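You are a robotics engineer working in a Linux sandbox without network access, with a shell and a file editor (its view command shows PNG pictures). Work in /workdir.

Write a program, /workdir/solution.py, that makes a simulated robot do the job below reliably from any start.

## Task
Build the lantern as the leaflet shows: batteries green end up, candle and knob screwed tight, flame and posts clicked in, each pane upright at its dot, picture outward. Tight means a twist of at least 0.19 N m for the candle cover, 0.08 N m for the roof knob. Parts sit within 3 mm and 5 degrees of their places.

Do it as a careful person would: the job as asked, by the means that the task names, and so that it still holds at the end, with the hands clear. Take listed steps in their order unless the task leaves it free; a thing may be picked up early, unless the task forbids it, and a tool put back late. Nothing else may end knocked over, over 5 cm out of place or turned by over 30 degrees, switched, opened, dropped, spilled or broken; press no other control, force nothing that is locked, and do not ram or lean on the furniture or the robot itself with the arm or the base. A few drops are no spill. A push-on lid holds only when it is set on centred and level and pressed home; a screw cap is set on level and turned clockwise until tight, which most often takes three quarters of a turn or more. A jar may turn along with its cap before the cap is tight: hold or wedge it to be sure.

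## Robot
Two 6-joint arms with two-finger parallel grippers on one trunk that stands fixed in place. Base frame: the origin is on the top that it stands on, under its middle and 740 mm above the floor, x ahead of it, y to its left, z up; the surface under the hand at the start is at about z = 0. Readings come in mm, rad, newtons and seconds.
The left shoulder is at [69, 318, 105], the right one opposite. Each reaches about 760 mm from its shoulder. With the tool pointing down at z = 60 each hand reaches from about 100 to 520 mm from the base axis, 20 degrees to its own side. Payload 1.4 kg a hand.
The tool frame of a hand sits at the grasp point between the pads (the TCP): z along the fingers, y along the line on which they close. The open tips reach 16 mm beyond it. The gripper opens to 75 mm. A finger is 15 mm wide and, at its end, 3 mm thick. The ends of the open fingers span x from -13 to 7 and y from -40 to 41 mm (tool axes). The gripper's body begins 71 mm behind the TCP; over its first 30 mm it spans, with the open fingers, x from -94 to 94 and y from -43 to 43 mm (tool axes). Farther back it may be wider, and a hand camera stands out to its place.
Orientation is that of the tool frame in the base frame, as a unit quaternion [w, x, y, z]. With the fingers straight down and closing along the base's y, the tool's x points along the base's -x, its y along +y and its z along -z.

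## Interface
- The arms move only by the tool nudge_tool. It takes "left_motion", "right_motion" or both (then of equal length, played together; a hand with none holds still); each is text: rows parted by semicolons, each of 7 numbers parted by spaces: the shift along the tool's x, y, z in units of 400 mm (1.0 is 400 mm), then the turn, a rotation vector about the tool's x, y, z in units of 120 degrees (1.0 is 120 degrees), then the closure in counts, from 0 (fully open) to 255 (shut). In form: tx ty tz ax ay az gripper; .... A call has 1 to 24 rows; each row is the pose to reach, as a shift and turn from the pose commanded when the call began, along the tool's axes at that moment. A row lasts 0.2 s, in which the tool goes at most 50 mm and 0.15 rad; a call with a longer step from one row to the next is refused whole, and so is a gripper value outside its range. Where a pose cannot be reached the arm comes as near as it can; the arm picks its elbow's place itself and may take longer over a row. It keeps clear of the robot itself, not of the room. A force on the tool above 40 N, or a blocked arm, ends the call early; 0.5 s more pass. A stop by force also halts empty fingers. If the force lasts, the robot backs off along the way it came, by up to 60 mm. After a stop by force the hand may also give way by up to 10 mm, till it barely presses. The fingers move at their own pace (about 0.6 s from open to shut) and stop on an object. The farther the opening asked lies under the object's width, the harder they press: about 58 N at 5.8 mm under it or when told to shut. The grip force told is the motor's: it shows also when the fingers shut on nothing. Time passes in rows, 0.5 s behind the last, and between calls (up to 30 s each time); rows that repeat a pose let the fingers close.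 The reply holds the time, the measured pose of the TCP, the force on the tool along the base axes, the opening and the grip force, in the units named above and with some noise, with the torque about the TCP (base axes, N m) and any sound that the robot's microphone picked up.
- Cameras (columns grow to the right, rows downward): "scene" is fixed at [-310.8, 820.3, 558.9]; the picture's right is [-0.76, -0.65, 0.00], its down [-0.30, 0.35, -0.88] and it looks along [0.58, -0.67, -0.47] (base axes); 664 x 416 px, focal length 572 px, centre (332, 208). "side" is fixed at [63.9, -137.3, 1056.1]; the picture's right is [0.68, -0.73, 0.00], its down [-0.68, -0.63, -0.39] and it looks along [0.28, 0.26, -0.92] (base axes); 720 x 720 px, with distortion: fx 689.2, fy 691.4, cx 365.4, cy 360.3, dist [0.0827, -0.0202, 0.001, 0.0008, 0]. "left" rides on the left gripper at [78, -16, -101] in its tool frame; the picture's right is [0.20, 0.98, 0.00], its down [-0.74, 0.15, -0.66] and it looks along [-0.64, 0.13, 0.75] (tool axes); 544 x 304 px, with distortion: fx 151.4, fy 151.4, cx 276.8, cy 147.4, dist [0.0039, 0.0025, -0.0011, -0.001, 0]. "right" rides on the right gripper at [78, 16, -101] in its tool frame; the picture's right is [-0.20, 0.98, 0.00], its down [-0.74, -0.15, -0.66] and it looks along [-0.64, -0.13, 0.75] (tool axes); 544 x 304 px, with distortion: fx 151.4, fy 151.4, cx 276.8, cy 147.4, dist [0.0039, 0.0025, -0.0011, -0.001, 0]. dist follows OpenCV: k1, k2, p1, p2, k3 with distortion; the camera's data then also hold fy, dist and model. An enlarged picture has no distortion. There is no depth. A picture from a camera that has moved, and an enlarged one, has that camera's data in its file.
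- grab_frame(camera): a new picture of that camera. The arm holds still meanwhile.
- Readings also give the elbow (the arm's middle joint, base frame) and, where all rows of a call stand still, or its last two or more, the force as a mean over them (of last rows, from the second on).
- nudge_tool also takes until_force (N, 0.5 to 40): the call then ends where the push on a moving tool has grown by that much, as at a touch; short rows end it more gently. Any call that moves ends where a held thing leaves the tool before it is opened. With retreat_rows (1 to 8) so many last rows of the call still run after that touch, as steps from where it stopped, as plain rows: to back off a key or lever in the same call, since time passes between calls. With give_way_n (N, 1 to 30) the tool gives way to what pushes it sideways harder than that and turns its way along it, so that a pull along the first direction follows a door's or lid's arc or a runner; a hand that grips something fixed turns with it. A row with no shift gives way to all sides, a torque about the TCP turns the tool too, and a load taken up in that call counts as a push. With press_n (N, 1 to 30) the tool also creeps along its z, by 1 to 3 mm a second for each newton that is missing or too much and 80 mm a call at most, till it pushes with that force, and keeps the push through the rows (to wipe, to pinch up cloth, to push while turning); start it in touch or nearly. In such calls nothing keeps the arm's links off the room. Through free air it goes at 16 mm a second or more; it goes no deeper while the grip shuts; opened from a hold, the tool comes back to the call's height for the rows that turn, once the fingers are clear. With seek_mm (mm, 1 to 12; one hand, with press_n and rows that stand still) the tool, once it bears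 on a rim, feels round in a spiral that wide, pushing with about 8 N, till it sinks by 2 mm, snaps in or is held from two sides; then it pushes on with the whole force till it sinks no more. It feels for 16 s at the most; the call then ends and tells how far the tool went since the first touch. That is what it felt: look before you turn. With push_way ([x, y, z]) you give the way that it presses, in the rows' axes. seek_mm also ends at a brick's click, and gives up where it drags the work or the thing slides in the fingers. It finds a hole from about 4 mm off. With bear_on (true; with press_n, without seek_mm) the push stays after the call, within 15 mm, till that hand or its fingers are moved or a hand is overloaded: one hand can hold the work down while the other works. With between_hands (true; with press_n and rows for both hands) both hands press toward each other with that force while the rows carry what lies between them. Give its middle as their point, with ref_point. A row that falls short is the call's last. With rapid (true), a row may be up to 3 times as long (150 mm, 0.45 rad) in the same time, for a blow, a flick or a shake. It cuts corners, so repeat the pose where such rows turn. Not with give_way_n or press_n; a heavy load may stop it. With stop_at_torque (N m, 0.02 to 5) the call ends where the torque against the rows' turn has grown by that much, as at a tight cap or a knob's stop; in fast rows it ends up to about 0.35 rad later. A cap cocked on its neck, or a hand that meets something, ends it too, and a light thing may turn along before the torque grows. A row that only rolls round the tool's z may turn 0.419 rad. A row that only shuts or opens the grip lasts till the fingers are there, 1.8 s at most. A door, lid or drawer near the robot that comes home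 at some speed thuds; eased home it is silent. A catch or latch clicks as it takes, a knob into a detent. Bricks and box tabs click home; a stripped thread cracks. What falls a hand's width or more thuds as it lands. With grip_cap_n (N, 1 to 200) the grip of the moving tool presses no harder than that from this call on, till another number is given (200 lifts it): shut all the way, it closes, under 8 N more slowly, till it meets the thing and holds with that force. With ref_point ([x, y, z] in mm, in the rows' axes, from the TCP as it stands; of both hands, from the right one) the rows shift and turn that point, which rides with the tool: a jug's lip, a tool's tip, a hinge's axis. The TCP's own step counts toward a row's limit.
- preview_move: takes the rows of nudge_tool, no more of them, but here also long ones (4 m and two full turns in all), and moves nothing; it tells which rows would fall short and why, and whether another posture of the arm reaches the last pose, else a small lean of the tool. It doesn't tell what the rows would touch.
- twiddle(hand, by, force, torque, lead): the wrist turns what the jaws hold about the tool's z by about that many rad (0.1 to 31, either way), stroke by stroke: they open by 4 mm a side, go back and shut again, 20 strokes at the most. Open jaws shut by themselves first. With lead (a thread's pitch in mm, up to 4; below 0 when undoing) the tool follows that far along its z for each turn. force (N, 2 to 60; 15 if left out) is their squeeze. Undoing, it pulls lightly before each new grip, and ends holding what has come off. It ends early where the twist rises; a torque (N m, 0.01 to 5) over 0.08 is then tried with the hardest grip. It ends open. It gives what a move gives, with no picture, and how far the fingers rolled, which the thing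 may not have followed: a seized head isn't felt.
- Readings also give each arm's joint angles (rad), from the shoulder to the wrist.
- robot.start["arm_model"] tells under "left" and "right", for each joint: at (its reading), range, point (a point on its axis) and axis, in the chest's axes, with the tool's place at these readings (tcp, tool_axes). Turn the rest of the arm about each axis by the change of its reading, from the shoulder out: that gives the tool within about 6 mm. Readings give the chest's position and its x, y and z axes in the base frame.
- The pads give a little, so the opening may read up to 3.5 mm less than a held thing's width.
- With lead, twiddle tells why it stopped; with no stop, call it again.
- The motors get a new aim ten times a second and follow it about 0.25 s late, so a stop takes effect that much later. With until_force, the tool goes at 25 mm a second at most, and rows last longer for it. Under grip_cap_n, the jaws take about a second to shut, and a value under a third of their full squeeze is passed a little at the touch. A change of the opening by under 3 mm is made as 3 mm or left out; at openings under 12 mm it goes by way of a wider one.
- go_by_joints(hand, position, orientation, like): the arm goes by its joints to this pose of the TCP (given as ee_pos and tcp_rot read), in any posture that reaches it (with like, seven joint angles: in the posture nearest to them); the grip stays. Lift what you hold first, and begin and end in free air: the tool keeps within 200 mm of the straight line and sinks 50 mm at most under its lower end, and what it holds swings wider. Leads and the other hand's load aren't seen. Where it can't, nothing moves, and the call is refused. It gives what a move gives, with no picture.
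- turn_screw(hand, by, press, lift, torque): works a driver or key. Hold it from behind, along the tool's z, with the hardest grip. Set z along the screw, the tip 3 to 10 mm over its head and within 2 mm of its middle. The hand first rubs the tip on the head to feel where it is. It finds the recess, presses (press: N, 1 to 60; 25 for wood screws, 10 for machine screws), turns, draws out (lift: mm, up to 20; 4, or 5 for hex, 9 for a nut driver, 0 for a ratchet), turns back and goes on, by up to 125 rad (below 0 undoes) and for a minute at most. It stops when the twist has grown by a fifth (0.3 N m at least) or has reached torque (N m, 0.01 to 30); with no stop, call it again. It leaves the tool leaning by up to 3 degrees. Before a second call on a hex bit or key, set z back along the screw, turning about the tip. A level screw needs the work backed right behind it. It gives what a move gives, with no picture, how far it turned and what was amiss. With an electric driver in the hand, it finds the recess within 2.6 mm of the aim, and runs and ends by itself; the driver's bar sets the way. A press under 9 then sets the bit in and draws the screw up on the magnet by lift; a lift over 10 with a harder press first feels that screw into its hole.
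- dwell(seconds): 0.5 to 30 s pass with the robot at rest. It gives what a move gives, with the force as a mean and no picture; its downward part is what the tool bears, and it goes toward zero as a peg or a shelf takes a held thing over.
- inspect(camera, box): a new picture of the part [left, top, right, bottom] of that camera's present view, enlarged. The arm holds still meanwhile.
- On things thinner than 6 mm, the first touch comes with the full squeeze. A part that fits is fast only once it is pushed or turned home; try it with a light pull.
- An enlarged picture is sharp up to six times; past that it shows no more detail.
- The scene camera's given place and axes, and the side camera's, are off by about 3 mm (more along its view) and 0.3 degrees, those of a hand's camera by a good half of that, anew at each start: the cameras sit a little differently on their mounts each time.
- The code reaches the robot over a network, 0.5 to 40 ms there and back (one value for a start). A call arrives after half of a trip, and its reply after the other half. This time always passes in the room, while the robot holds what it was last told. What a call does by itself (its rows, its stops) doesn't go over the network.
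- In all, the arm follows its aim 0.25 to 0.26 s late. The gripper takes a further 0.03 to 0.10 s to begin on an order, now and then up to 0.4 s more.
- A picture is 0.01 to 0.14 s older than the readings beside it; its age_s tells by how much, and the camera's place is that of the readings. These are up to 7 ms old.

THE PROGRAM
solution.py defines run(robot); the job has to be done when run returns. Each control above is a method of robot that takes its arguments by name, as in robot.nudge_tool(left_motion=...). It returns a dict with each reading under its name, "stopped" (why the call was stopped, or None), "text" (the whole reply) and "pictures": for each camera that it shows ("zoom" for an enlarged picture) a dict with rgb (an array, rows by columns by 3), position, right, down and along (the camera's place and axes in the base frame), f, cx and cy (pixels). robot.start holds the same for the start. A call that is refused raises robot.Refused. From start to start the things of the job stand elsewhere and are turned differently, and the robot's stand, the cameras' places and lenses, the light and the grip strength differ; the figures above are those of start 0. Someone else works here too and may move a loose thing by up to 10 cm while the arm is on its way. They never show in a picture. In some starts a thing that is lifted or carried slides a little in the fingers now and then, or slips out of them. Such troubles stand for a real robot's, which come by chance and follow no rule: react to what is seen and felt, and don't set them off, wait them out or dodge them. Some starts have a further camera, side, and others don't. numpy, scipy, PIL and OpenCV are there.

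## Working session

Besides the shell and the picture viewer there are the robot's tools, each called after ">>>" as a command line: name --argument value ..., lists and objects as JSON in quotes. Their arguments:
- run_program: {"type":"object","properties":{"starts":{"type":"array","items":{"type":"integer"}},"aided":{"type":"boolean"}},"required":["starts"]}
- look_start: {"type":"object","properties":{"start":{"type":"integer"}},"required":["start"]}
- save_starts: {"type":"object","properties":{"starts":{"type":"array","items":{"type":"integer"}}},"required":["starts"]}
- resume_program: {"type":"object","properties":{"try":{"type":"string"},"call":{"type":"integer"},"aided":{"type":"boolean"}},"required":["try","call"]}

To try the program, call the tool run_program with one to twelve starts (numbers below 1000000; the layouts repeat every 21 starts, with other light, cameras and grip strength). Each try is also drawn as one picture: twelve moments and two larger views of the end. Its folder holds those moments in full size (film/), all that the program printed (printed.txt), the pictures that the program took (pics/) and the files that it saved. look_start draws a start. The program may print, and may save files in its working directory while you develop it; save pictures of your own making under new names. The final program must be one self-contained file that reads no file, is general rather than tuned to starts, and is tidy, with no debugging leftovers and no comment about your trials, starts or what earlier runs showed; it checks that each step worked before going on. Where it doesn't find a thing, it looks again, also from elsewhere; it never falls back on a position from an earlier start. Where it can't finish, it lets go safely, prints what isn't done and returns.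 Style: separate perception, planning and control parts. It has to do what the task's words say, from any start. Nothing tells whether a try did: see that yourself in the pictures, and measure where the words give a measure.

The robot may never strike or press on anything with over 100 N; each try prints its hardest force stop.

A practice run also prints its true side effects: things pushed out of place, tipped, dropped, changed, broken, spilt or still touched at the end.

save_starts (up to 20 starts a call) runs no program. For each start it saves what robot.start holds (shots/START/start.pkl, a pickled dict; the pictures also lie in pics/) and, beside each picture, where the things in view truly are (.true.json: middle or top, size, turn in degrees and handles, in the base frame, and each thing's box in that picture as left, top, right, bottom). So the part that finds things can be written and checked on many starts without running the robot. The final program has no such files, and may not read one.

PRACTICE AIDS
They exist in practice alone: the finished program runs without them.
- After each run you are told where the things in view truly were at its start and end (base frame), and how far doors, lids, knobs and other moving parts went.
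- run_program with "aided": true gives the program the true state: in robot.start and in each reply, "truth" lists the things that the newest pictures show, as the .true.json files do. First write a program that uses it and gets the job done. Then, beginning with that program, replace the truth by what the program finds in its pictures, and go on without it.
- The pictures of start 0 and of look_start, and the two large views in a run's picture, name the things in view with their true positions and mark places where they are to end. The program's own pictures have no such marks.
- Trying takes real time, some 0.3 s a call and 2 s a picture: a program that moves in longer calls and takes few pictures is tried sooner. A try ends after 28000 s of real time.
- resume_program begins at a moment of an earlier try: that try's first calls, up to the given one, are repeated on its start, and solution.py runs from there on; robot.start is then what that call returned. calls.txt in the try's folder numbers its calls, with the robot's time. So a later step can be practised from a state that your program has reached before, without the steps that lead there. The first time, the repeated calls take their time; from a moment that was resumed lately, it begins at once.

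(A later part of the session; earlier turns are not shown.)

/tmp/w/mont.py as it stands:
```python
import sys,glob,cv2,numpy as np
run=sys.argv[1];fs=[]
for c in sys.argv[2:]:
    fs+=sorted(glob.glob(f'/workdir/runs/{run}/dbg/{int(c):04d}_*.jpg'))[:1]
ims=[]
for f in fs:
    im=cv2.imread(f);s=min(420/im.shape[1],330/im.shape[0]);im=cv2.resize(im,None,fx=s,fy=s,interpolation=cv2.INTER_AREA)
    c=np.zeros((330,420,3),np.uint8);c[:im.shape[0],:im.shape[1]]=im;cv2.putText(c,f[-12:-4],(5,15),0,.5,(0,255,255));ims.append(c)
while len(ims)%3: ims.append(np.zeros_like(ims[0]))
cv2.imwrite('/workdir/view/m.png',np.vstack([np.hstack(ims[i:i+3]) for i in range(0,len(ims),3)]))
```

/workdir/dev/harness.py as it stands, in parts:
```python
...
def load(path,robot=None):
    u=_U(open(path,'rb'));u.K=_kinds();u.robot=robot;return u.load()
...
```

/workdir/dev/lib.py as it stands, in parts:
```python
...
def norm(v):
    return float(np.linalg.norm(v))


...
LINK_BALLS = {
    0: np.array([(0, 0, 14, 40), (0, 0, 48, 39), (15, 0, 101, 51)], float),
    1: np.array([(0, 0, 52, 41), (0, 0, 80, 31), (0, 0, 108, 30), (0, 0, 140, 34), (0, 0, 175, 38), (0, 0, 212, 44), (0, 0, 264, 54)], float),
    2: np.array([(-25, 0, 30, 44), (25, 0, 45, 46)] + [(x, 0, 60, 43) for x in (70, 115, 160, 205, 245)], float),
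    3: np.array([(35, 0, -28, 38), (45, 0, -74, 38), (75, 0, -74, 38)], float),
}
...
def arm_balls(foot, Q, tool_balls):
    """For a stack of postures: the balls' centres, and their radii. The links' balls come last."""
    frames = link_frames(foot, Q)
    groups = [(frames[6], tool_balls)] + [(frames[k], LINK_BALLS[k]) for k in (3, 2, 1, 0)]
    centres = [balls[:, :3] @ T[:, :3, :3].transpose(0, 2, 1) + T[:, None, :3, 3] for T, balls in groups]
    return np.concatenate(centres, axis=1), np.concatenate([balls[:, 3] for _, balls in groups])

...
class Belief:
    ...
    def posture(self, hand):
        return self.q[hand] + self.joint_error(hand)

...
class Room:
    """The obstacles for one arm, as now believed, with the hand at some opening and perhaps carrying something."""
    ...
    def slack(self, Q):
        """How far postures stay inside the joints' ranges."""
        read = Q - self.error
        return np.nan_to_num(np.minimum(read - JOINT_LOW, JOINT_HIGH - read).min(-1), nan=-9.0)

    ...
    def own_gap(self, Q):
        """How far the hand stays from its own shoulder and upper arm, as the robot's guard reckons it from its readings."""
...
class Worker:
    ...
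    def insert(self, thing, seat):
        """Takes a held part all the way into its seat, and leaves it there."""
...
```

```bash
cd /workdir && cat src/h_find.py
```

```text
# ============================================================================
# Perception: finding things
# ============================================================================

def lying(kind, roll=0.0):
    """A kind on its side, with its middle over the origin."""
    T = turn_y(math.pi / 2) @ turn_z(roll) @ shift(0, 0, -kind.middle[2])
    return shift(0, 0, -apply(T, kind.points)[:, 2].min()) @ T


def on_axis(*heights):
    return np.outer(heights, UP)


class Quarry:
    """How to look for a kind: how many there are, the material that some of its points show, the pitch
    of the search, how it may rest at first and after a fall, and the parts (kind, pose) that it holds."""

    def __init__(self, count, material, keys, pitch, rests=(shift(),), falls=(), load=(), lean=0.002, rise=0.15):
        self.count, self.material, self.keys, self.pitch = count, MATERIAL_INDEX[material], keys, pitch
        self.rests, self.falls, self.load, self.lean, self.rise = list(rests), list(falls), list(load), lean, rise


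PANE_SLOTS = {"green": (60, -40), "blue": (-60, 40), "pink": (-60, -40), "yellow": (60, 40)}
QUARRIES = {
    BASE: Quarry(1, "brown", ring(55, BASE_TOP, count=8), 6),
    ROOF: Quarry(1, "slate", ring(38, 28, count=6), 6),
    FRAME: Quarry(1, "brown", ring(55, 8, count=8), 6, [shift(z=18)], [shift()]),
    COVER: Quarry(1, "wax", on_axis(31, 50), 5, falls=[lying(COVER)]),
    PANE_RACK: Quarry(1, "wood", ring(45, 14, count=8), 9, load=[(PANES[c], shift(x, y, 5)) for c, (x, y) in PANE_SLOTS.items()]),
    POST_RACK: Quarry(1, "wood", ring(22, 19, count=6), 5, load=[(POST, shift(x, 0, 19)) for x in (-78, -26, 26, 78)]),
    BATTERY: Quarry(3, "lime", on_axis(44), 2.5, falls=[lying(BATTERY), shift(z=5)]),
    FLAME: Quarry(1, "orange", on_axis(17), 2.5, [lying(FLAME), shift(z=8)], lean=0.03, rise=3),
    KNOB: Quarry(1, "red", on_axis(18), 3, [shift(z=6), lying(KNOB)], rise=8),
    BAR: Quarry(0, "wood", ring(15, 17, count=4), 7),
    POST: Quarry(0, "brown", on_axis(25, 50, 75, 100), 3.5, [shift(z=19)], [lying(POST)], lean=0.04),
}
LANDMARKS = (BASE, ROOF, FRAME, COVER, PANE_RACK, POST_RACK)
TABLE_RANGE = ((20, 550), (-660, 660))
TABLE_SPOTS = box_corners(range(60, 540, 30), range(-630, 631, 30), (10,))
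LEAFLET_SPOTS = box_corners(range(470, 690, 6), range(-450, 450, 6), (0,))
LEAFLET_REST = turn_z(-math.pi / 2) @ turn_x(-0.425)


class Colours:
    """For each material, how much each pixel of a picture is like it."""

    def __init__(self, view):
        self.view, self.tones = view, view.tones(cv2.GaussianBlur(view.rgb, (0, 0), 1.0))
        self.maps, self.sighted = {}, []

    def at(self, material, points):
        """The likeness at points in the camera's frame; NaN out of view."""
        if material not in self.maps:
            self.maps[material] = np.pad(likeness(self.tones, material, 2.5), 1, constant_values=np.nan)
        view, depth = self.view, np.maximum(points[..., 2], 1e-3)
        u, v = (np.clip(points[..., k] / depth * view.focal[k] + view.centre[k] + 1.5, 0, size + 1).astype(np.int32)
                for k, size in enumerate((view.width, view.height)))
        return self.maps[material][v, u]


def probes(parts, eye, step):
    """Pairs of points just inside and outside the outlines of parts (kind, pose), and the materials inside."""
    rows = []
    for kind, T in parts:
        E = kind.shape.edges(apply(inverse(T), eye))
        E = E[E[:, 10] == 0]
        rows.append(np.column_stack([apply(T, E[:, :3]), E[:, 3:6] @ T[:3, :3].T, E[:, 6:9] @ T[:3, :3].T, E[:, 9]]))
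    E = np.vstack(rows)
    E = E[::1 + len(E) // 120]
    sight = unit(E[:, :3] - eye)
    out = unit(np.cross(E[:, 3:6], sight))
    out *= -np.sign((out * E[:, 6:9]).sum(1))[:, None] * step
    bodies = [(shift(*-eye) @ T, kind.shape.solids, -0.35) for kind, T in parts]
    rim = ~hidden(E[:, :3] + out - eye + (300 if len(parts) == 1 else 0) * sight, bodies)
    return E[rim, :3] - out[rim], E[rim, :3] + out[rim], E[rim, 9].astype(int)


def hunches(colours, eye, parts, spots, pitch, span):
    """For each spot on the table: how well the outlines of parts fit there at best, and at which yaw."""
    reach = max(np.linalg.norm(apply(T, kind.points)[:, :2], axis=1).max() for kind, T in parts)
    yaws = np.linspace(0, span, int(span * reach / pitch / 1.5) + 1, endpoint=False)
    scores = np.zeros((len(spots), len(yaws)))
    cells = np.unique(np.round(unit(spots - eye[:3, 3]) * 3), axis=0, return_inverse=True)[1].ravel()
    for cell in range(cells.max() + 1):
        some = np.flatnonzero(cells == cell)
        middle = spots[some].mean(0)
        origins = apply(inverse(eye), spots[some]).astype(np.float32)[:, None]
        step = max(0.7 * pitch, 2 * norm(middle - eye[:3, 3]) / colours.view.focal[0])
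        for k, yaw in enumerate(yaws):
            inner, outer, materials = probes([(kind, turn_z(yaw) @ T) for kind, T in parts], eye[:3, 3] - middle, step)
            for material in np.unique(materials):
                a, b = (colours.at(material, origins + (side[materials == material] @ eye[:3, :3]).astype(np.float32))
                        for side in (inner, outer))
                scores[some, k] += np.nan_to_num((a - b) / (a + b + 0.25), nan=0.1).clip(-0.1, 0.55).sum(1) / len(materials) / 0.55
    return scores.max(1), yaws[scores.argmax(1)]


class Finder:
    """Searches undistorted pictures for things, enters them in the belief and keeps count of their sightings."""

    def __init__(self, belief, eyes):
        self.belief, self.eyes = belief, eyes
        self.paper, self.covered = np.zeros(len(LEAFLET_SPOTS)), np.zeros(len(TABLE_SPOTS))
        self.settled = False

    # ---- what is known

    def loose(self, kind=None):
        """The things that stand on the table by themselves, the surest first."""
        things = [t for t in self.belief.things if t.parent is None and t.kind in QUARRIES and kind in (None, t.kind) and not t.lost]
        return sorted(things, key=lambda t: -self.merit(t))

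    def merit(self, thing):
        return sum(np.clip(quality - 0.42, -0.15, 0.5) * min(count / 30, 1) for _, quality, count in thing.sightings)

    def sure(self, thing):
        """Whether a thing has shown well from different sides."""
        eyes = np.array([eye for eye, quality, _ in thing.sightings if quality > 0.56]).reshape(-1, 3)
        rays = unit(eyes - apply(self.belief.frame(thing), thing.kind.middle))
        return len(rays) > 1 and (rays @ rays.T).min() < 0.96 and self.merit(thing) > 0.55

    def missing(self):
        return [kind for kind, quarry in QUARRIES.items() if sum(self.sure(t) for t in self.loose(kind)) < quarry.count]

    def overlaps(self, thing, share=0.3):
        """Whether a better known thing takes up the same room."""
        points = apply(self.belief.frame(thing), 0.7 * thing.kind.points + 0.3 * thing.kind.middle)
        for other in self.belief.things:
            root, alike = root_of(other), other.kind is thing.kind
            if root is not thing and not root.lost and root.parent is None and (self.merit(root) >= self.merit(thing) if alike else root.kind in LANDMARKS and self.sure(root)):
                local = apply(inverse(self.belief.frame(other)), points)
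                depth = np.min([solid.distance(local) for solid in other.kind.shape.solids], axis=0)
                if (depth < (9 if alike else -1)).mean() > share:
                    return True
        return False

    # ---- sighting known things

    def fit(self, colours, things):
        """Fits things, with all that they carry. Gives the fit, its gain, and for each thing its quality and its count of edges."""
        parts = [t for t in self.belief.things if root_of(t) in things]
        fit, K = self.eyes.fit(colours.view, parts)
        counts = np.array([[count * (root_of(t) is thing) for t, count in zip(parts, fit.counts)] for thing in things])
        plausible = fit.x @ fit.x < 24 + 5 * len(parts)
        return fit, K, plausible * (counts @ fit.quality) / np.maximum(counts.sum(1), 14), counts.sum(1)

    def note(self, colours, thing, quality, count):
        thing.sightings.append((self.eyes.eye(colours.view.camera)[:3, 3], quality, count))
        trace("sight", thing.kind.name, round(quality, 2), count, self.belief.frame(thing)[:3, 3])
        if quality >= 0.5:
            for part in self.belief.family(thing):
                colours.sighted.append(part)
                if quality > 0.6 and root_of(part).kind is not BASE or len(self.belief.family(thing)) == 1:
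                    self.orient(colours, part)

    def sight(self, colours, thing, least):
        """Fits one thing to a picture and notes how well it showed. Tells whether that was this well."""
        fit, K, (quality,), (count,) = self.fit(colours, [thing])
        if count < 14 * len(fit.counts) or quality < least and not thing.sightings:
            return False
        if quality >= least:
            beyond_doubt = thing.kind in LANDMARKS and quality > 0.72 and count > 60 and fit.x @ fit.x < 12 + 4 * len(fit.counts)
            self.eyes.accept(fit, K, None if beyond_doubt else self.belief.family(thing))
        self.note(colours, thing, quality, count)
        return quality >= least

    def in_view(self, colours, thing):
        parts = self.belief.family(thing)
        points = np.vstack([apply(self.belief.frame(t), t.kind.points[::3]) for t in parts])
        local = apply(inverse(self.eyes.eye(colours.view.camera)), points)
        return (colours.view.inside(colours.view.project(local)) & self.eyes.sees(colours.view.camera, points, parts)).mean() > 0.25

    def take_bearings(self, colours):
        """Corrects the camera's pose by the known landmarks that agree with each other; gives these."""
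        things = [t for t in self.loose() if t.kind in LANDMARKS and self.merit(t) > 0.2 and self.in_view(colours, t)]
        while things:
            fit, K, quality, counts = self.fit(colours, things)
            trace("bearings", "", [t.kind.name for t in things], quality * 100, counts, round(float(fit.x @ fit.x), 1))
            if quality.min() > 0.52 and np.dot(quality - 0.45, counts) > 18:
                self.eyes.accept(fit, K)
                for sighting in zip(things, quality, counts):
                    self.note(colours, *sighting)
                break
            del things[quality.argmin()]
        return things

    def orient(self, colours, thing):
        """Turns the base by its dots, the frame by its stand and a pane by its picture, where the outline cannot tell."""
        camera, T = colours.view.camera, self.belief.frame(thing)
        back = inverse(self.eyes.eye(camera))
        if thing.kind is BASE:
            dots = apply(T, [(x * DOT_REACH, y * DOT_REACH, BASE_TOP) for x, y in SIDES.values()])
            for k, colour in enumerate(SIDES):
                thing.votes += np.roll(np.nan_to_num(colours.at(MATERIAL_INDEX[colour], apply(back, dots))), -k)
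        elif thing.kind is FRAME:
            for k in (0, 1):
                ledges = apply(T @ turn_z(k * math.pi / 2), box_corners(range(-24, 25, 12), (-70, 70), (-14,)))
                thing.votes[k] += np.nansum(colours.at(MATERIAL_INDEX["wood"], apply(back, ledges[self.eyes.sees(camera, ledges)])))
        elif thing.kind in PANES.values():
            side = unit(apply(inverse(back @ T), vec(0, 0, 0)) - thing.kind.middle)[1]
            face = apply(T, box_corners(range(-30, 31, 5), (math.copysign(1.5, side),), range(24, 90, 5)))
            pixels = colours.view.project(apply(back, face[self.eyes.sees(camera, face, [thing])]))
            hues = sample(colours.tones, pixels[colours.view.inside(pixels)])[:, 1:]
            if abs(side) > 0.3 and len(hues) > 150:
                variety = np.mean(np.linalg.norm(hues - np.median(hues, axis=0), axis=1) > 0.3)
                trace("face", thing.kind.name, round(side, 2), round(variety, 2))
                thing.votes[0 if (variety > 0.2) == (side < 0) else 2] += abs(side)
        k = int(thing.votes.argmax())
        self.belief.turn(thing, k * math.pi / 2)
        thing.votes = np.roll(thing.votes, -k)

    # ---- searching

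    def explained(self, colours, kind, keys):
        """Which sets of key points show something of the same colour that has been sighted in this picture."""
        back = inverse(self.eyes.eye(colours.view.camera))
        bodies = [(back @ self.belief.frame(t), t.kind.shape.solids, 2.0) for t in colours.sighted
                  if t in self.belief.things and QUARRIES[kind].material in t.kind.shape.samples[:, 18:]]
        return hidden(3 * apply(back, keys.reshape(-1, 3)), bodies).reshape(keys.shape[:2]).mean(1) > 0.6

    def candidates(self, colours, kind, load, outline, rests):
        """The likeliest poses of a kind with its load, within an outline (x and y ranges), the best first."""
        quarry, eye = QUARRIES[kind], self.eyes.eye(colours.view.camera)
        spots = box_corners(*(np.arange(low, high, quarry.pitch) for low, high in outline), (0,))
        found = []
        for rest in rests:
            level = abs(rest[2, 2]) > 0.999
            keys = apply(rest, quarry.keys)
            keys = keys if level else (keys * UP)[:1]
            like = np.nan_to_num(colours.at(quarry.material, apply(inverse(eye), spots[:, None] + keys)), nan=0.1).mean(1)
            likely = np.argsort(-like)[:min(3000, (like > 0.12).sum())]
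            likely = likely[~self.explained(colours, kind, spots[likely, None] + keys)]
            if len(likely):
                folds = 1 if not level or any(k in PANES.values() for k, _ in load) else 4 if kind is BASE else kind.folds or np.inf
                parts = [(k, rest @ T) for k, T in [(kind, shift())] + load]
                scores, yaws = hunches(colours, eye, parts, spots[likely], quarry.pitch, 2 * math.pi / folds)
                found += [(score, standing(*spot, yaw) @ rest) for score, spot, yaw in zip(scores, spots[likely], yaws) if score > 0.3]
        best = []
        for score, T in sorted(found, key=lambda pair: -pair[0]):
            if all(norm(T[:3, 3] - other[:3, 3]) > max(4 * quarry.pitch, 0.4 * kind.radius) for other in best):
                best.append(T)
                trace("hunch", kind.name, round(score, 2), T[:3, 3])
                if len(best) > quarry.count + 1:
                    break
        return best

    def try_at(self, colours, thing, T):
        """Puts a thing where a camera seems to show it, as unsure as that camera's pose is. Tells whether it fits there."""
        belief, quarry, middle = self.belief, QUARRIES[thing.kind], apply(T, thing.kind.middle)
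        camera = belief.cameras[colours.view.camera]
        if self.explained(colours, thing.kind, apply(T, quarry.keys)[None])[0]:
            return False
        belief.put(thing, T, spreads(300, quarry.rise, quarry.lean, 1), axes=shift(*middle))
        ray = along(middle - belief.frame(camera)[:3, 3], middle)
        belief.pin(thing, camera, ray, vec(0.7 * quarry.pitch, 0.7 * quarry.pitch, *[np.inf] * 4))
        reach = np.linalg.norm((apply(T, thing.kind.points) - middle)[:, :2], axis=1).max()
        belief.pin(thing, camera, shift(*middle), vec(*[np.inf] * 5, min(quarry.pitch / reach, 0.25)))
        return not self.overlaps(thing) and self.sight(colours, thing, 0.58)

    def discover(self, colours, kind):
        """Enters the things of a kind that a picture shows."""
        belief, quarry = self.belief, QUARRIES[kind]
        for T in self.candidates(colours, kind, quarry.load, TABLE_RANGE, quarry.rests):
            thing = belief.add(kind, T, spreads())
            for part, local in quarry.load:
                lean = vec(0.6, 0.6, 0.3, 0.02, 0.02, 0.02) if part is POST else vec(0.6, 0.6, 0.3, 0.05, 0.003, 0.008)
                belief.add(part, T @ local, lean, thing, T @ local).votes[0] = 0.7
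            if not self.try_at(colours, thing, T):
                belief.drop(thing)

    def relocate(self, colours, thing, reach):
        """Searches a picture for a lost thing, this far round its last place."""
        belief, quarry, last = self.belief, QUARRIES[thing.kind], self.belief.frame(thing)
        load = [(t.kind, inverse(last) @ belief.frame(t)) for t in belief.family(thing)[1:]]
        outline = [(max(c - reach, low - 80), min(c + reach, high + 80)) for c, (low, high) in zip(last[:2, 3], TABLE_RANGE)]
        for T in self.candidates(colours, thing.kind, load, outline, quarry.rests + quarry.falls):
            for k in range(4 if thing.kind is BASE else 1):
                before = belief.snapshot()
                thing.sightings, thing.votes = [], np.zeros(4)
                if self.try_at(colours, thing, T @ turn_z(k * math.pi / 2)):
                    thing.lost = False
                    return
                belief.restore(before)

    def take_grey(self, view):
        """Learns the colour that the table top has for a camera."""
        points = box_corners(range(60, 540, 10), range(-400, 500, 10), (0,))
        pixels = view.project(apply(inverse(self.eyes.eye(view.camera)), points[self.eyes.sees(view.camera, points)]))
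        lens = self.eyes.lenses[view.camera]
        lens.table = np.vstack([lens.table, sample(view.rgb, pixels[view.inside(pixels)])])
        if len(lens.table) > 30:
            view.grey = lens.grey = np.log(np.median(lens.table, axis=0) + 8)

    def scan(self, view, reach=0.0):
        """Takes in one picture: sights what is known, gives up what does not show, and searches for what is wanted."""
        if not self.settled:
            self.take_grey(view)
        colours, eye = Colours(view), self.eyes.eye(view.camera)
        done = self.take_bearings(colours)
        for group in (LANDMARKS, [kind for kind in QUARRIES if kind not in LANDMARKS]):
            for thing in self.loose():
                if thing.kind in group and thing not in done and self.in_view(colours, thing):
                    unreal = not self.sight(colours, thing, 0.5) and self.merit(thing) < 0.08
                    if self.settled:
                        thing.lost = unreal and thing.kind is not BAR
                    elif unreal or self.overlaps(thing):
                        self.belief.drop(thing)
            for kind in group:
                if not self.settled and (kind in self.missing() or kind is BAR):
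                    self.discover(colours, kind)
        for thing in self.belief.things:
            if thing.lost and reach:
                self.relocate(colours, thing, reach)
        if not self.settled:
            self.paper += hunches(colours, eye, [(LEAFLET, LEAFLET_REST)], LEAFLET_SPOTS, 14, 0)[0]
        self.covered += self.eyes.sees(view.camera, TABLE_SPOTS) * np.minimum(450 / np.linalg.norm(TABLE_SPOTS - eye[:3, 3], axis=1), 1) ** 2

    def rest(self, thing):
        """Takes in what a thing that has been found rests on."""
        belief, kind, T = self.belief, thing.kind, self.belief.frame(thing)
        middle, toppled = apply(T, kind.middle), tilt_of(T) > 0.7
        if kind is FRAME and T[2, 3] > 9:
            stands = [t for t in belief.things if t.kind is STAND] or [belief.add(STAND, shift(), spreads())]
            belief.put(stands[0], flattened(T), spreads(1, 0.1, 0.002, 0.01))
        elif toppled and not self.on_bar(thing):
            place = standing(*middle[:2], 0, math.atan2(T[1, 2], T[0, 2])) @ lying(kind)
            belief.put(thing, place, spreads(2, 0.4, 0.04, 0.06), axes=shift(*middle))
        elif kind is KNOB and not toppled:
            belief.put(thing, standing(*T[:2, 3], BAR.high[2] * self.on_bar(thing)), spreads(2.5, 0.6, 0.004, 0.01))

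    def on_bar(self, thing):
        """Tells by its place and its height whether a thing rests on a bar; if not, bars are moved off its place."""
        belief, T = self.belief, self.belief.frame(thing)
        middle, low = apply(T, thing.kind.middle), apply(T, thing.kind.points)[:, 2].min()
        offsets = {bar: apply(inverse(belief.frame(bar)), middle)[:2] for bar in self.loose(BAR)}
        over = any((np.abs(offset) < BAR.high[:2]).all() for offset in offsets.values())
        doubt = belief.doubt(thing, None, middle)[2] + 1.5
        if (3 if over else -3) + (low ** 2 - (low - BAR.high[2]) ** 2) / (2 * doubt ** 2) > 0:
            return True
        for bar, offset in offsets.items():
            depth = BAR.high[:2] + thing.kind.radius + 1 - np.abs(offset)
            if depth.min() > 0:
                bar.local = bar.local @ shift(*-np.sign(offset) * depth * (depth == depth.min()))
        return False

    def settle(self):
        """Ends the survey: keeps the best of each kind, and sets up the obstacles round the kit."""
        belief = self.belief
        for kind, quarry in QUARRIES.items():
            for k, thing in enumerate(self.loose(kind)):
                if self.merit(thing) < 0.3 or self.overlaps(thing, 0.04) if kind is BAR else k >= quarry.count:
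                    belief.drop(thing)
        for thing in self.loose():
            self.rest(thing)
        ys = np.concatenate([apply(belief.frame(t), t.kind.corners)[:, 1] for t in self.loose() if t.kind is not BAR])
        low, high = ys.min(), ys.max()
        among = (LEAFLET_SPOTS[:, 1] > low) & (LEAFLET_SPOTS[:, 1] < high)
        sheet = apply(shift(*LEAFLET_SPOTS[np.argmax(self.paper * among)]) @ LEAFLET_REST, LEAFLET.corners * (1.04, 1, 1.02))
        belief.fixtures = FIXTURES + [Solid(np.vstack([sheet - (10, 0, 0), sheet * (0, 1, 1) + (720, 0, 0)]))]
        for edge, way in ((low, -1), (high, 1)):
            belief.fixtures += [Solid(box_corners((130, 720), (edge + way * gap, way * 1500), (0, top))) for gap, top in ((45, 45), (140, 230))]
        self.settled = True
```

```bash
cd /workdir && grep -l -i 'crack\|thud' runs/03*/log.txt; for s in 150 165 156; do awk '/plan knob/{f=1} f && /screw/' runs/036_start$s/log.txt | tail -16 | sed -e 's/ *screw//' | tr -s ' ' | tr '\n' ' '; echo; echo; done; dev/ls 036_start173 900 | tail -3; grep -B8 'TROUBLE knob' runs/036_start173/log.txt | cut -c1-200
```

```text
runs/035_start144/log.txt
runs/036_start173/log.txt
 [0.8 0.79 0.12 0.78]  [0.5 0.49 0.04 0.64]  [0.2 0.19 0.07 0.63]  [0.5 0.49 0.08 0.75]  [0.5 0.49 0.04 0.66]  [0.5 0.49 0.09 0.47]  [0.5 0.48 0.03 0.34]  [0.5 0.49 0.08 0.51]  [0.5 0.47 0.2 0.24]  [0.5 0.11 0.35 0.34]  [0.2 0.16 0.34 0.28]  [0.2 0.14 0.35 0.18]  [0.2 0.1 0.29 0.22]  [0.2 0.16 0.41 0.42]  [ 0.2 0.16 0.38 -0.01]  [0.2 0.05 0.44 0.14] 

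 [0.4 0.39 0.05 1. ]  [0.5 0.5 0.08 1.01]  [0.5 0.49 0.02 0.89]  [0.5 0.5 0.08 0.92]  [0.5 0.5 0.07 0.82]  [0.5 0.5 0.07 0.66]  [0.5 0.5 0.03 0.53]  [0.5 0.5 0.09 0.59]  [0.5 0.5 0.06 0.36]  [0.5 0.5 0.07 0.4 ]  [ 0.5 0.48 0.12 -0.24]  [0.2 0.18 0.13 0.55]  [0.2 0.15 0.42 0.25]  [0.2 0.17 0.41 0.4 ]  [0.2 0.16 0.4 0.38]  [0.2 0.05 0.35 0.26] 

 [0.5 0.5 0.09 0.64]  [0.5 0.5 0.04 0.62]  [0.2 0.19 0.01 0.53]  [0.5 0.49 0.08 0.52]  [0.5 0.5 0.1 0.27]  [0.5 0.49 0.04 0.35]  [0.2 0.19 0.06 0.19]  [0.5 0.49 0.1 0.33]  [0.5 0.49 0.06 0.1 ]  [0.2 0.18 0.09 0.1 ]  [0.2 0.18 0.1 0.05]  [0.2 0.18 0.16 0.07]  [ 0.2 0.18 0.08 -0.01]  [0.2 0.15 0.32 0.06]  [0.2 0.17 0.35 0.16]  [0.2 0.04 0.34 0.29] 

 plan knob [('pick', 3.8)] ['left' '29'] aim [0.69 5.06] aim [0.69 2.32] down 0 [0.45 -1.57] screw [0.9 0.89 0.07 5.97] screw [1.7 1.68 -0.01 5.8] screw [1.6 1.59 0.05 5.52] screw [1.6 1.59 0.07 5.22] screw [1.7 1.69 0.07 4.96] screw [1.7 1.69 0.09 4.67] screw [1.7 1.69 0.06 4.49] screw [1.7 1.69 0.08 4.24] screw [1.7 1.69 0.08 3.9] screw [1.7 1.7 0.05 3.63] screw [1.7 1.69 0.05 3.39] screw [1.7 1.69 0.07 3.13] screw [1.8 1.8 0. 2.92] screw [1.7 1.69 0.06 2.58] screw [1.7 1.7 0.05 2.38] screw [1.7 1.69 0.04 2.11] screw [1.7 1.7 -0.08 1.83] screw [1.7 1.69 0.14 1.53] screw [1.7 1.69 0.06 1.28] screw [1.4 1.39 0.1 1.17] screw [0.3 0.29 0.07 1.08] screw [0.8 0.79 0.1 1.01] screw [0.5 0.49 0.12 0.94] screw [0.5 0.49 0.08 0.76] screw [0.5 0.49 0.11 0.83] screw [0.5 0.49 0.08 0.72] screw [0.5 0.49 0. 0.58] screw [0.3 0.28 0.1 0.5] screw [0.5 0.48 0.05 0.47] screw [0.5 0.48 0.12 0.45] screw [0.
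=== END t1185 c1274

  v0889_383 left f458 knob:0.91 roof:0.89 n [43, 45] chi 0.5
  v0890_384 right f655 knob:0.95 roof:0.92 n [22, 50] chi 1.0
     aim [1.4  4.75]
  c891 t805.5 nudge_tool left rows2  pos [289.7, 200.2, 233.8] F [-1.2, -0.1, 0.4] M [0.03, 0.01, -0.01] w 21.2 53.0  
  v0892_385 left f453 knob:0.88 roof:0.93 n [43, 45] chi 0.5
  v0893_386 right f655 knob:0.95 roof:0.96 n [22, 48] chi 0.6
     aim [0.25 4.41]
  c894 t807.5 nudge_tool left rows7  pos [291.9, 199.1, 227.6] F [0.1, 0.4, -0.8] M [-0.01, 0.01, -0.03] w 0.0 40.9 STOP stopped in row 5 (left hand): the held thing left the tool; the commanded pose 
     TROUBLE knob Dropped('lost sight of the knob')
```

```bash
cd /workdir && dev/ls 036_start197 700 | sed -n 5,11p; dev/ls 036_start182 1200 | sed -n 5,6p; dev/ls 036_start163 300 | sed -n 4,5p
```

```text
 plan flame [('shift_over', 22.3)] ['right' '85'] TROUBLE flame Lost('lost sight of the flame')check:2335 < square_up:2649 < shift_over:2654 < advance:2990 < complete:2922=== CP 356 t281 trouble
 plan flame [('pick', 5.0), ('slide', 5.5), ('shift_over', 11.9)] ['right' '76'] TROUBLE flame Trouble('the right hand was stopped: out of reach')hover:2274 < straddle:2417 < grasp:2423 < pick:2449 < advance:2990 < complete:2922=== CP 384 t300 trouble
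 plan flame [('slide', 7.4), ('pick', 6.9), ('shift_over', 13.8)] plan flame [('pick', 6.9), ('slide', 7.4), ('shift_over', 13.8)] ['right' '76'] TROUBLE flame Trouble('the right hand was stopped: out of reach')hover:2274 < straddle:2417 < grasp:2423 < pick:2449 < advance:2990 < complete:2922=== CP 392 t313 trouble
 plan flame [('slide', 9.4), ('pick', 8.9), ('shift_over', 16.1)] plan flame [('pick', 8.9), ('slide', 9.4), ('shift_over', 16.1)] ['right' '76'] TROUBLE flame Trouble('the right hand was stopped: out of reach')hover:2274 < straddle:2417 < grasp:2423 < pick:2449 < advance:2990 < complete:2922=== CP 400 t326 trouble
 plan flame [('slide', 11.3), ('pick', 10.8), ('shift_over', 16.9)] plan flame [('pick', 10.8), ('shift_over', 16.9), ('slide', 11.3)] ['right' '76'] TROUBLE flame Trouble('the right hand was stopped: out of reach')hover:2274 < straddle:2417 < grasp:2423 < pick:2449 < advance:2990 < complete:2922=== CP 409 t340 trouble
 plan flame [('shift_over', 16.8), ('slide', 13.3), ('pick', 12.8)] ['right' '80'] plan flame [('slide', 5.2), ('pick', 4.7), ('shift_over', 11.6)] plan flame [('pick', 4.7), ('slide', 5.2), ('shift_over', 11.6)] ['right' '76'] aim [1.22 5.36] aim [0.37 2.75] down 0 [0.06 -0.15] down 4 [0.07 -0.95] push 12 [0.11 4.65] 0 push 20 [0.29 3.46] 1 push 27 [0.4 0.4] True 1 DONE flame [0.1 0.35]=== t411 c476 flame
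 plan post 1 [('pick', 0.3)] ['left' '42'] aim [3.48 7.85] aim [0.63 2.7] down 0 [0.58 -5.46] push 12 [0.45 1.58] 1 push 20 [0.26 0.59] True 1 DONE post 1 [0.13 0.27]=== t447 c514 post 1
 plan flame [('pick', 6.6), ('slide', 6.8), ('shift_over', 10.2)] ['left' '80'] jolted shake candle cover 0.42 0.92 41.15 53.32 jolted jolt candle cover 0.42 1.0 41.15 56.80 aim [13.83 6.64] aim [15.28 4.41] aim [14.04 5.05] aim [13.91 4.4] down 0 [17.16 0.93] aim [15.82 5.02] aim [14.33 5.52] aim [13.98 4.72] aim [13.51 4.74] down 0 [16.58 0.89] aim [16.58 6.32] aim [16.65 5.48] aim [13.3 4.9] aim [16.94 4.91] down 0 [16.5 0.81] aim [17.27 6.41] aim [16.14 5.53] aim [15.71 5.09] aim [16.3 4.87] down 0 [15.45 0.8] aim [17.05 6.02] aim [15.67 5.18] aim [16.62 5.57] aim [16.35 5.02] down 0 [15.77 0.87] aim [15.91 5.11] aim [16.43 6.4] aim [15. 5.45] aim [15.31 5.27] down 0 [14.47 0.93] aim [16.55 6.45] aim [14.64 6.02] aim [15.25 4.7] aim [15.66 4.93] down 0 [15.25 0.88] aim [16.69 6.13] aim [15.63 5.6] aim [15.5 5.09] aim [15.51 4.91] down 0 [15.77 1.01] TROUBLE flame Trouble('the flame does not go in')enter:2544 < insert:2590 < advance:2972 < complete:2922=== CP 464 t371 trouble
 plan flame [('slide', 3.0)] jolted jolt base 0.35 0.97 49.39 135.67 slid [3.91 0.01] aim [0.61 4.95] aim [0.51 1.46] down 0 [0.17 -0.53] down 4 [0.41 -1.36] push 12 [0.59 4.51] 1 push 20 [0.46 0.29] True 1 DONE flame [0.16 1.14]=== t415 c511 flame
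 plan candle cover [('pick', 0.1)] ['left' '10'] TROUBLE candle cover Lost('lost sight of the candle cover')check:2335 < straddle:2415 < grasp:2423 < pick:2449 < advance:2990 < complete:2922=== CP 230 t157 trouble
 plan candle cover [('pick', 0.1)] ['left' '10'] aim [0.79 4.65] down 0 [1.12 -3.15] aim [0.92 7.61] aim [0.41 1.46] down 0 [0.72 -4.36] screw [0.6 0.58 0.04 4.59] screw [1.7 1.63 0.06 3.8] screw [1.8 1.76 0.09 3.03] screw [1.7 1.68 0.07 2.27] screw [0.9 0.88 0.09 1.9] screw [0.4 0.39 0.09 1.75] scr
```

```bash
cd /workdir && grep -h 'out of reach' runs/036_*/log.txt | grep -v TROUBLE | sed -e 's/.*(row [0-9]*: //' | cut -c1-60 | sed -e 's/short by.*//' | sort | uniq -c; grep -c 'out of reach' runs/036_*/log.txt; grep 'out of reach' runs/036_start197/log.txt | grep -v TROUBLE | cut -c1-70,130-330 | head -4;  grep 'out of reach' runs/036_start182/log.txt | head -3 | cut -c1-70,130-330; cd /tmp/w; cat > g2.py <<'E'
import sys,json;sys.path.insert(0,'/workdir/dev')
from lib import *;import harness as H,pics
np.set_printoptions(precision=2,suppress=True,linewidth=200)
for p,h in (('036_start197/cp/384','right'),('036_start197/cp/400','right'),('036_start182/cp/464','left'),('035_start176/cp/398','right')):
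    b,seat=H.load(f'/workdir/runs/{p}.pkl')
    r=Room(b,h);q=b.posture(h)[None]
    cen,rad=arm_balls(r.foot,q-r.error,r.tool_balls)
    own, tool = len(LINK_BALLS[0]) + len(LINK_BALLS[1]), len(r.tool_balls)
    g=np.linalg.norm(cen[0,:tool,None]-cen[0,None,-own:],axis=-1)-rad[:tool,None]-rad[-own:]
    i,j=np.unravel_index(g.argmin(),g.shape)
    print(p,b.q[h],'err',r.error,r.own_gap(q),r.tool_balls[i],j,'slack',r.slack(q))
E
python g2.py
```

```text
     10 the arm would meet the robot's body; 
runs/036_start150/log.txt:0
runs/036_start153/log.txt:0
runs/036_start156/log.txt:0
runs/036_start157/log.txt:0
runs/036_start158/log.txt:0
runs/036_start163/log.txt:0
runs/036_start165/log.txt:0
runs/036_start168/log.txt:0
runs/036_start170/log.txt:0
runs/036_start173/log.txt:0
runs/036_start182/log.txt:0
runs/036_start197/log.txt:14
  c384 t299.7 nudge_tool right rows2  pos [142.3, -328.3, 44.2] F [-1. of reach, approached as far as the arm can: row 1 (row 1: the arm would meet the robot's body; short by 6.0 mm and 0.0 rad)
  c386 t301.2 nudge_tool right rows14  pos [141.7, -328.1, 44.7] F [-0out of reach, approached as far as the arm can: row 1 (row 1: the arm would meet the robot's body; short by 7.0 mm and 0.0 rad)
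  c392 t313.0 nudge_tool right rows2  pos [141.9, -327.9, 37.2] F [-0.t of reach, approached as far as the arm can: row 2 (row 2: the arm would meet the robot's body; short by 8.0 mm and 0.0 rad)
  c394 t313.7 nudge_tool right rows15  pos [141.9, -327.9, 37.2] F [-0ut of reach, approached as far as the arm can: row 1 (row 1: the arm would meet the robot's body; short by 7.0 mm and 0.0 rad)
036_start197/cp/384 [-0.73 -0.36  2.5   1.19 -0.1   0.42] err [0.   0.01 0.01 0.02 0.01 0.  ] [8.73] [ -4.2 -26.7 -47.   11.2] 9 slack [0.34]
036_start197/cp/400 [-0.74 -0.37  2.5   1.2  -0.09  0.42] err [0.01 0.01 0.01 0.02 0.01 0.  ] [8.64] [ -4.2 -26.7 -47.   11.2] 9 slack [0.34]
036_start182/cp/464 [-1.58 -0.22  2.55  1.47 -1.37 -2.01] err [ 0.01  0.01 -0.   -0.05 -0.01  0.07] [51.47] [  20.   -6. -120.   14.] 9 slack [0.04]
035_start176/cp/398 [ 0.34 -0.35  2.47  1.23 -0.11  0.39] err [0.   0.01 0.01 0.02 0.01 0.  ] [8.98] [ -4.2  -26.75 -47.    11.2 ] 9 slack [0.31]
```

```bash
cd /workdir && awk '/plan knob/{f=1} f' runs/036_start173/log.txt | head -44 | grep -v 'right rows' | cut -c1-150 | sed -e 's/nudge_tool//'; for r in runs/036_*; do awk '/plan knob/{f=1} f && /screw/{exit} f && / 5[0-9]\.[0-9]  $/{printf "%s ", $(NF-1)}' $r/log.txt | cut -c1-100; echo; done
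```

```text
     plan knob [('pick', 3.8)] ['left' '29']
  c873 t790.1  left rows14  pos [235.2, 47.2, 56.0] F [-2.5, 4.0, -1.4] M [-0.07, -0.03, 0.02] w 42.4 0.0  
  v0874_376 left f665 knob:0.91 n [45] chi 0.8
  c875 t790.9  left rows1  pos [234.7, 47.7, 47.2] F [-1.7, 1.5, 0.2] M [-0.04, -0.02, 0.01] w 42.4 0.1  
  v0876_377 left f670 knob:0.91 n [45] chi 0.1
  c877 t791.8  left rows2  pos [234.4, 47.0, 32.3] F [1.7, -2.6, -0.2] M [0.07, 0.06, -0.07] w 42.4 0.1  
  v0878_378 left f665 knob:0.91 n [45] chi 0.8
  c879 t793.2  left rows4  pos [237.4, 38.8, 29.9] F [0.3, 1.2, 5.3] M [0.01, 0.07, -0.05] w 42.4 0.0  
  v0880_379 left f620 knob:0.96 n [45] chi 0.1
  c881 t794.2  left rows1  pos [236.4, 39.3, 27.0] F [0.3, 1.4, 4.0] M [0.07, 0.05, -0.05] w 21.2 52.7  
  c882 t795.7  left rows5  pos [237.1, 39.4, 64.7] F [-1.5, 2.2, -2.1] M [-0.01, -0.04, -0.03] w 21.2 52.9  
  v0883_380 left f620 knob:0.90 n [41] chi 0.2
  c884 t799.4  left rows15  pos [288.4, 202.0, 244.3] F [-2.1, -0.4, -4.0] M [0.0, -0.08, -0.02] w 21.2 52.9  
  v0885_381 left f415 knob:0.90 roof:0.86 n [42, 59] chi 0.3
  v0887_382 right f666 knob:0.86 roof:0.85 n [22, 53] chi 3.7
  c888 t804.5  left rows2  pos [288.5, 201.3, 234.1] F [1.2, 0.2, 2.4] M [0.04, 0.03, 0.0] w 21.2 53.1  
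  v0889_383 left f458 knob:0.91 roof:0.89 n [43, 45] chi 0.5
  v0890_384 right f655 knob:0.95 roof:0.92 n [22, 50] chi 1.0
     aim [1.4  4.75]
  c891 t805.5  left rows2  pos [289.7, 200.2, 233.8] F [-1.2, -0.1, 0.4] M [0.03, 0.01, -0.01] w 21.2 53.0  
  v0892_385 left f453 knob:0.88 roof:0.93 n [43, 45] chi 0.5
  v0893_386 right f655 knob:0.95 roof:0.96 n [22, 48] chi 0.6
     aim [0.25 4.41]
  c894 t807.5  left rows7  pos [291.9, 199.1, 227.6] F [0.1, 0.4, -0.8] M [-0.01, 0.01, -0.03] w 0.0 40.9 STOP stopped in row 5 (left hand):
     TROUBLE knob Dropped('lost sight of the knob')
feel_loads:2199 < play:2189 < play:69 < line:2262 < creep:2266 < enter:2532 < insert:2590 < advance:2972 < complete:2922
=== CP 894 t808 real1293 cpu59 trouble
  c895 t808.5  left rows1  pos [291.8, 199.1, 227.6] F [0.2, 0.2, -0.3] M [0.0, -0.03, 0.01] w 14.0 0.1  
  c896 t809.2 go_by_joints left rows1  pos [291.8, 199.1, 227.6] F [0.0, -0.1, 0.5] M [0.0, -0.01, 0.0] w 14.0 0.1  
  c897 t810.5  left rows4  pos [291.7, 199.0, 259.1] F [-0.5, 1.8, -2.0] M [0.03, -0.04, -0.03] w 14.0 0.1  
  c899 t817.1  left rows10  pos [391.3, 148.6, 205.2] F [2.9, -1.4, 2.5] M [0.02, 0.09, -0.07] w 14.0 0.0  
     bearings  ['pane rack', 'post rack'] [96.37 98.28] [25 58] 5.3
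     sight pane rack 0.96 25 [329.14 448.12   0.28]
     sight post rack 0.98 58 [503.13 437.32  -0.33]
     hunch base 0.36 [269.9  147.16   0.  ]
     hunch base 0.33 [299.9  105.16   0.  ]
  c910 t830.8  left rows16  pos [104.0, 41.4, 140.5] F [0.6, -0.6, 0.7] M [0.03, 0.0, -0.04] w 14.0 0.0  
     sight bar 0.64 30 [ 206.54 -383.89    0.03]
     hunch base 0.43 [287.9  201.16   0.  ]
     hunch base 0.4 [275.9  243.16   0.  ]
22.9 22.9 22.9 22.9 22.9 22.9 22.9 22.9 

22.9 22.9 

22.7 22.7 22.7 22.7 22.7 22.7 22.7 

23.0 23.0 23.0 23.0 23.0 23.0 23.0 23.0 23.0 

22.4 22.4 22.4 22.4 22.4 

22.7 22.7 22.7 22.7 22.7 22.7 22.7 

22.8 22.8 22.8 22.8 22.8 22.8 

22.6 22.6 22.6 22.6 22.6 22.6 22.6 22.6 

22.5 22.5 22.5 22.5 22.5 22.5 22.5 22.5 

21.2 21.2 21.2 21.2 21.2 22.4 22.4 22.4 22.4 22.4 22.4 22.4 

22.6 22.6 22.6 22.6 22.6 22.6 22.6 

22.7 23.0 22.3 22.7 22.7 22.7 22.7 
```

```bash
cd /workdir && python /tmp/w/mont.py 036_start173 879 881 885 889 890 893
```

```text
(no output)
```

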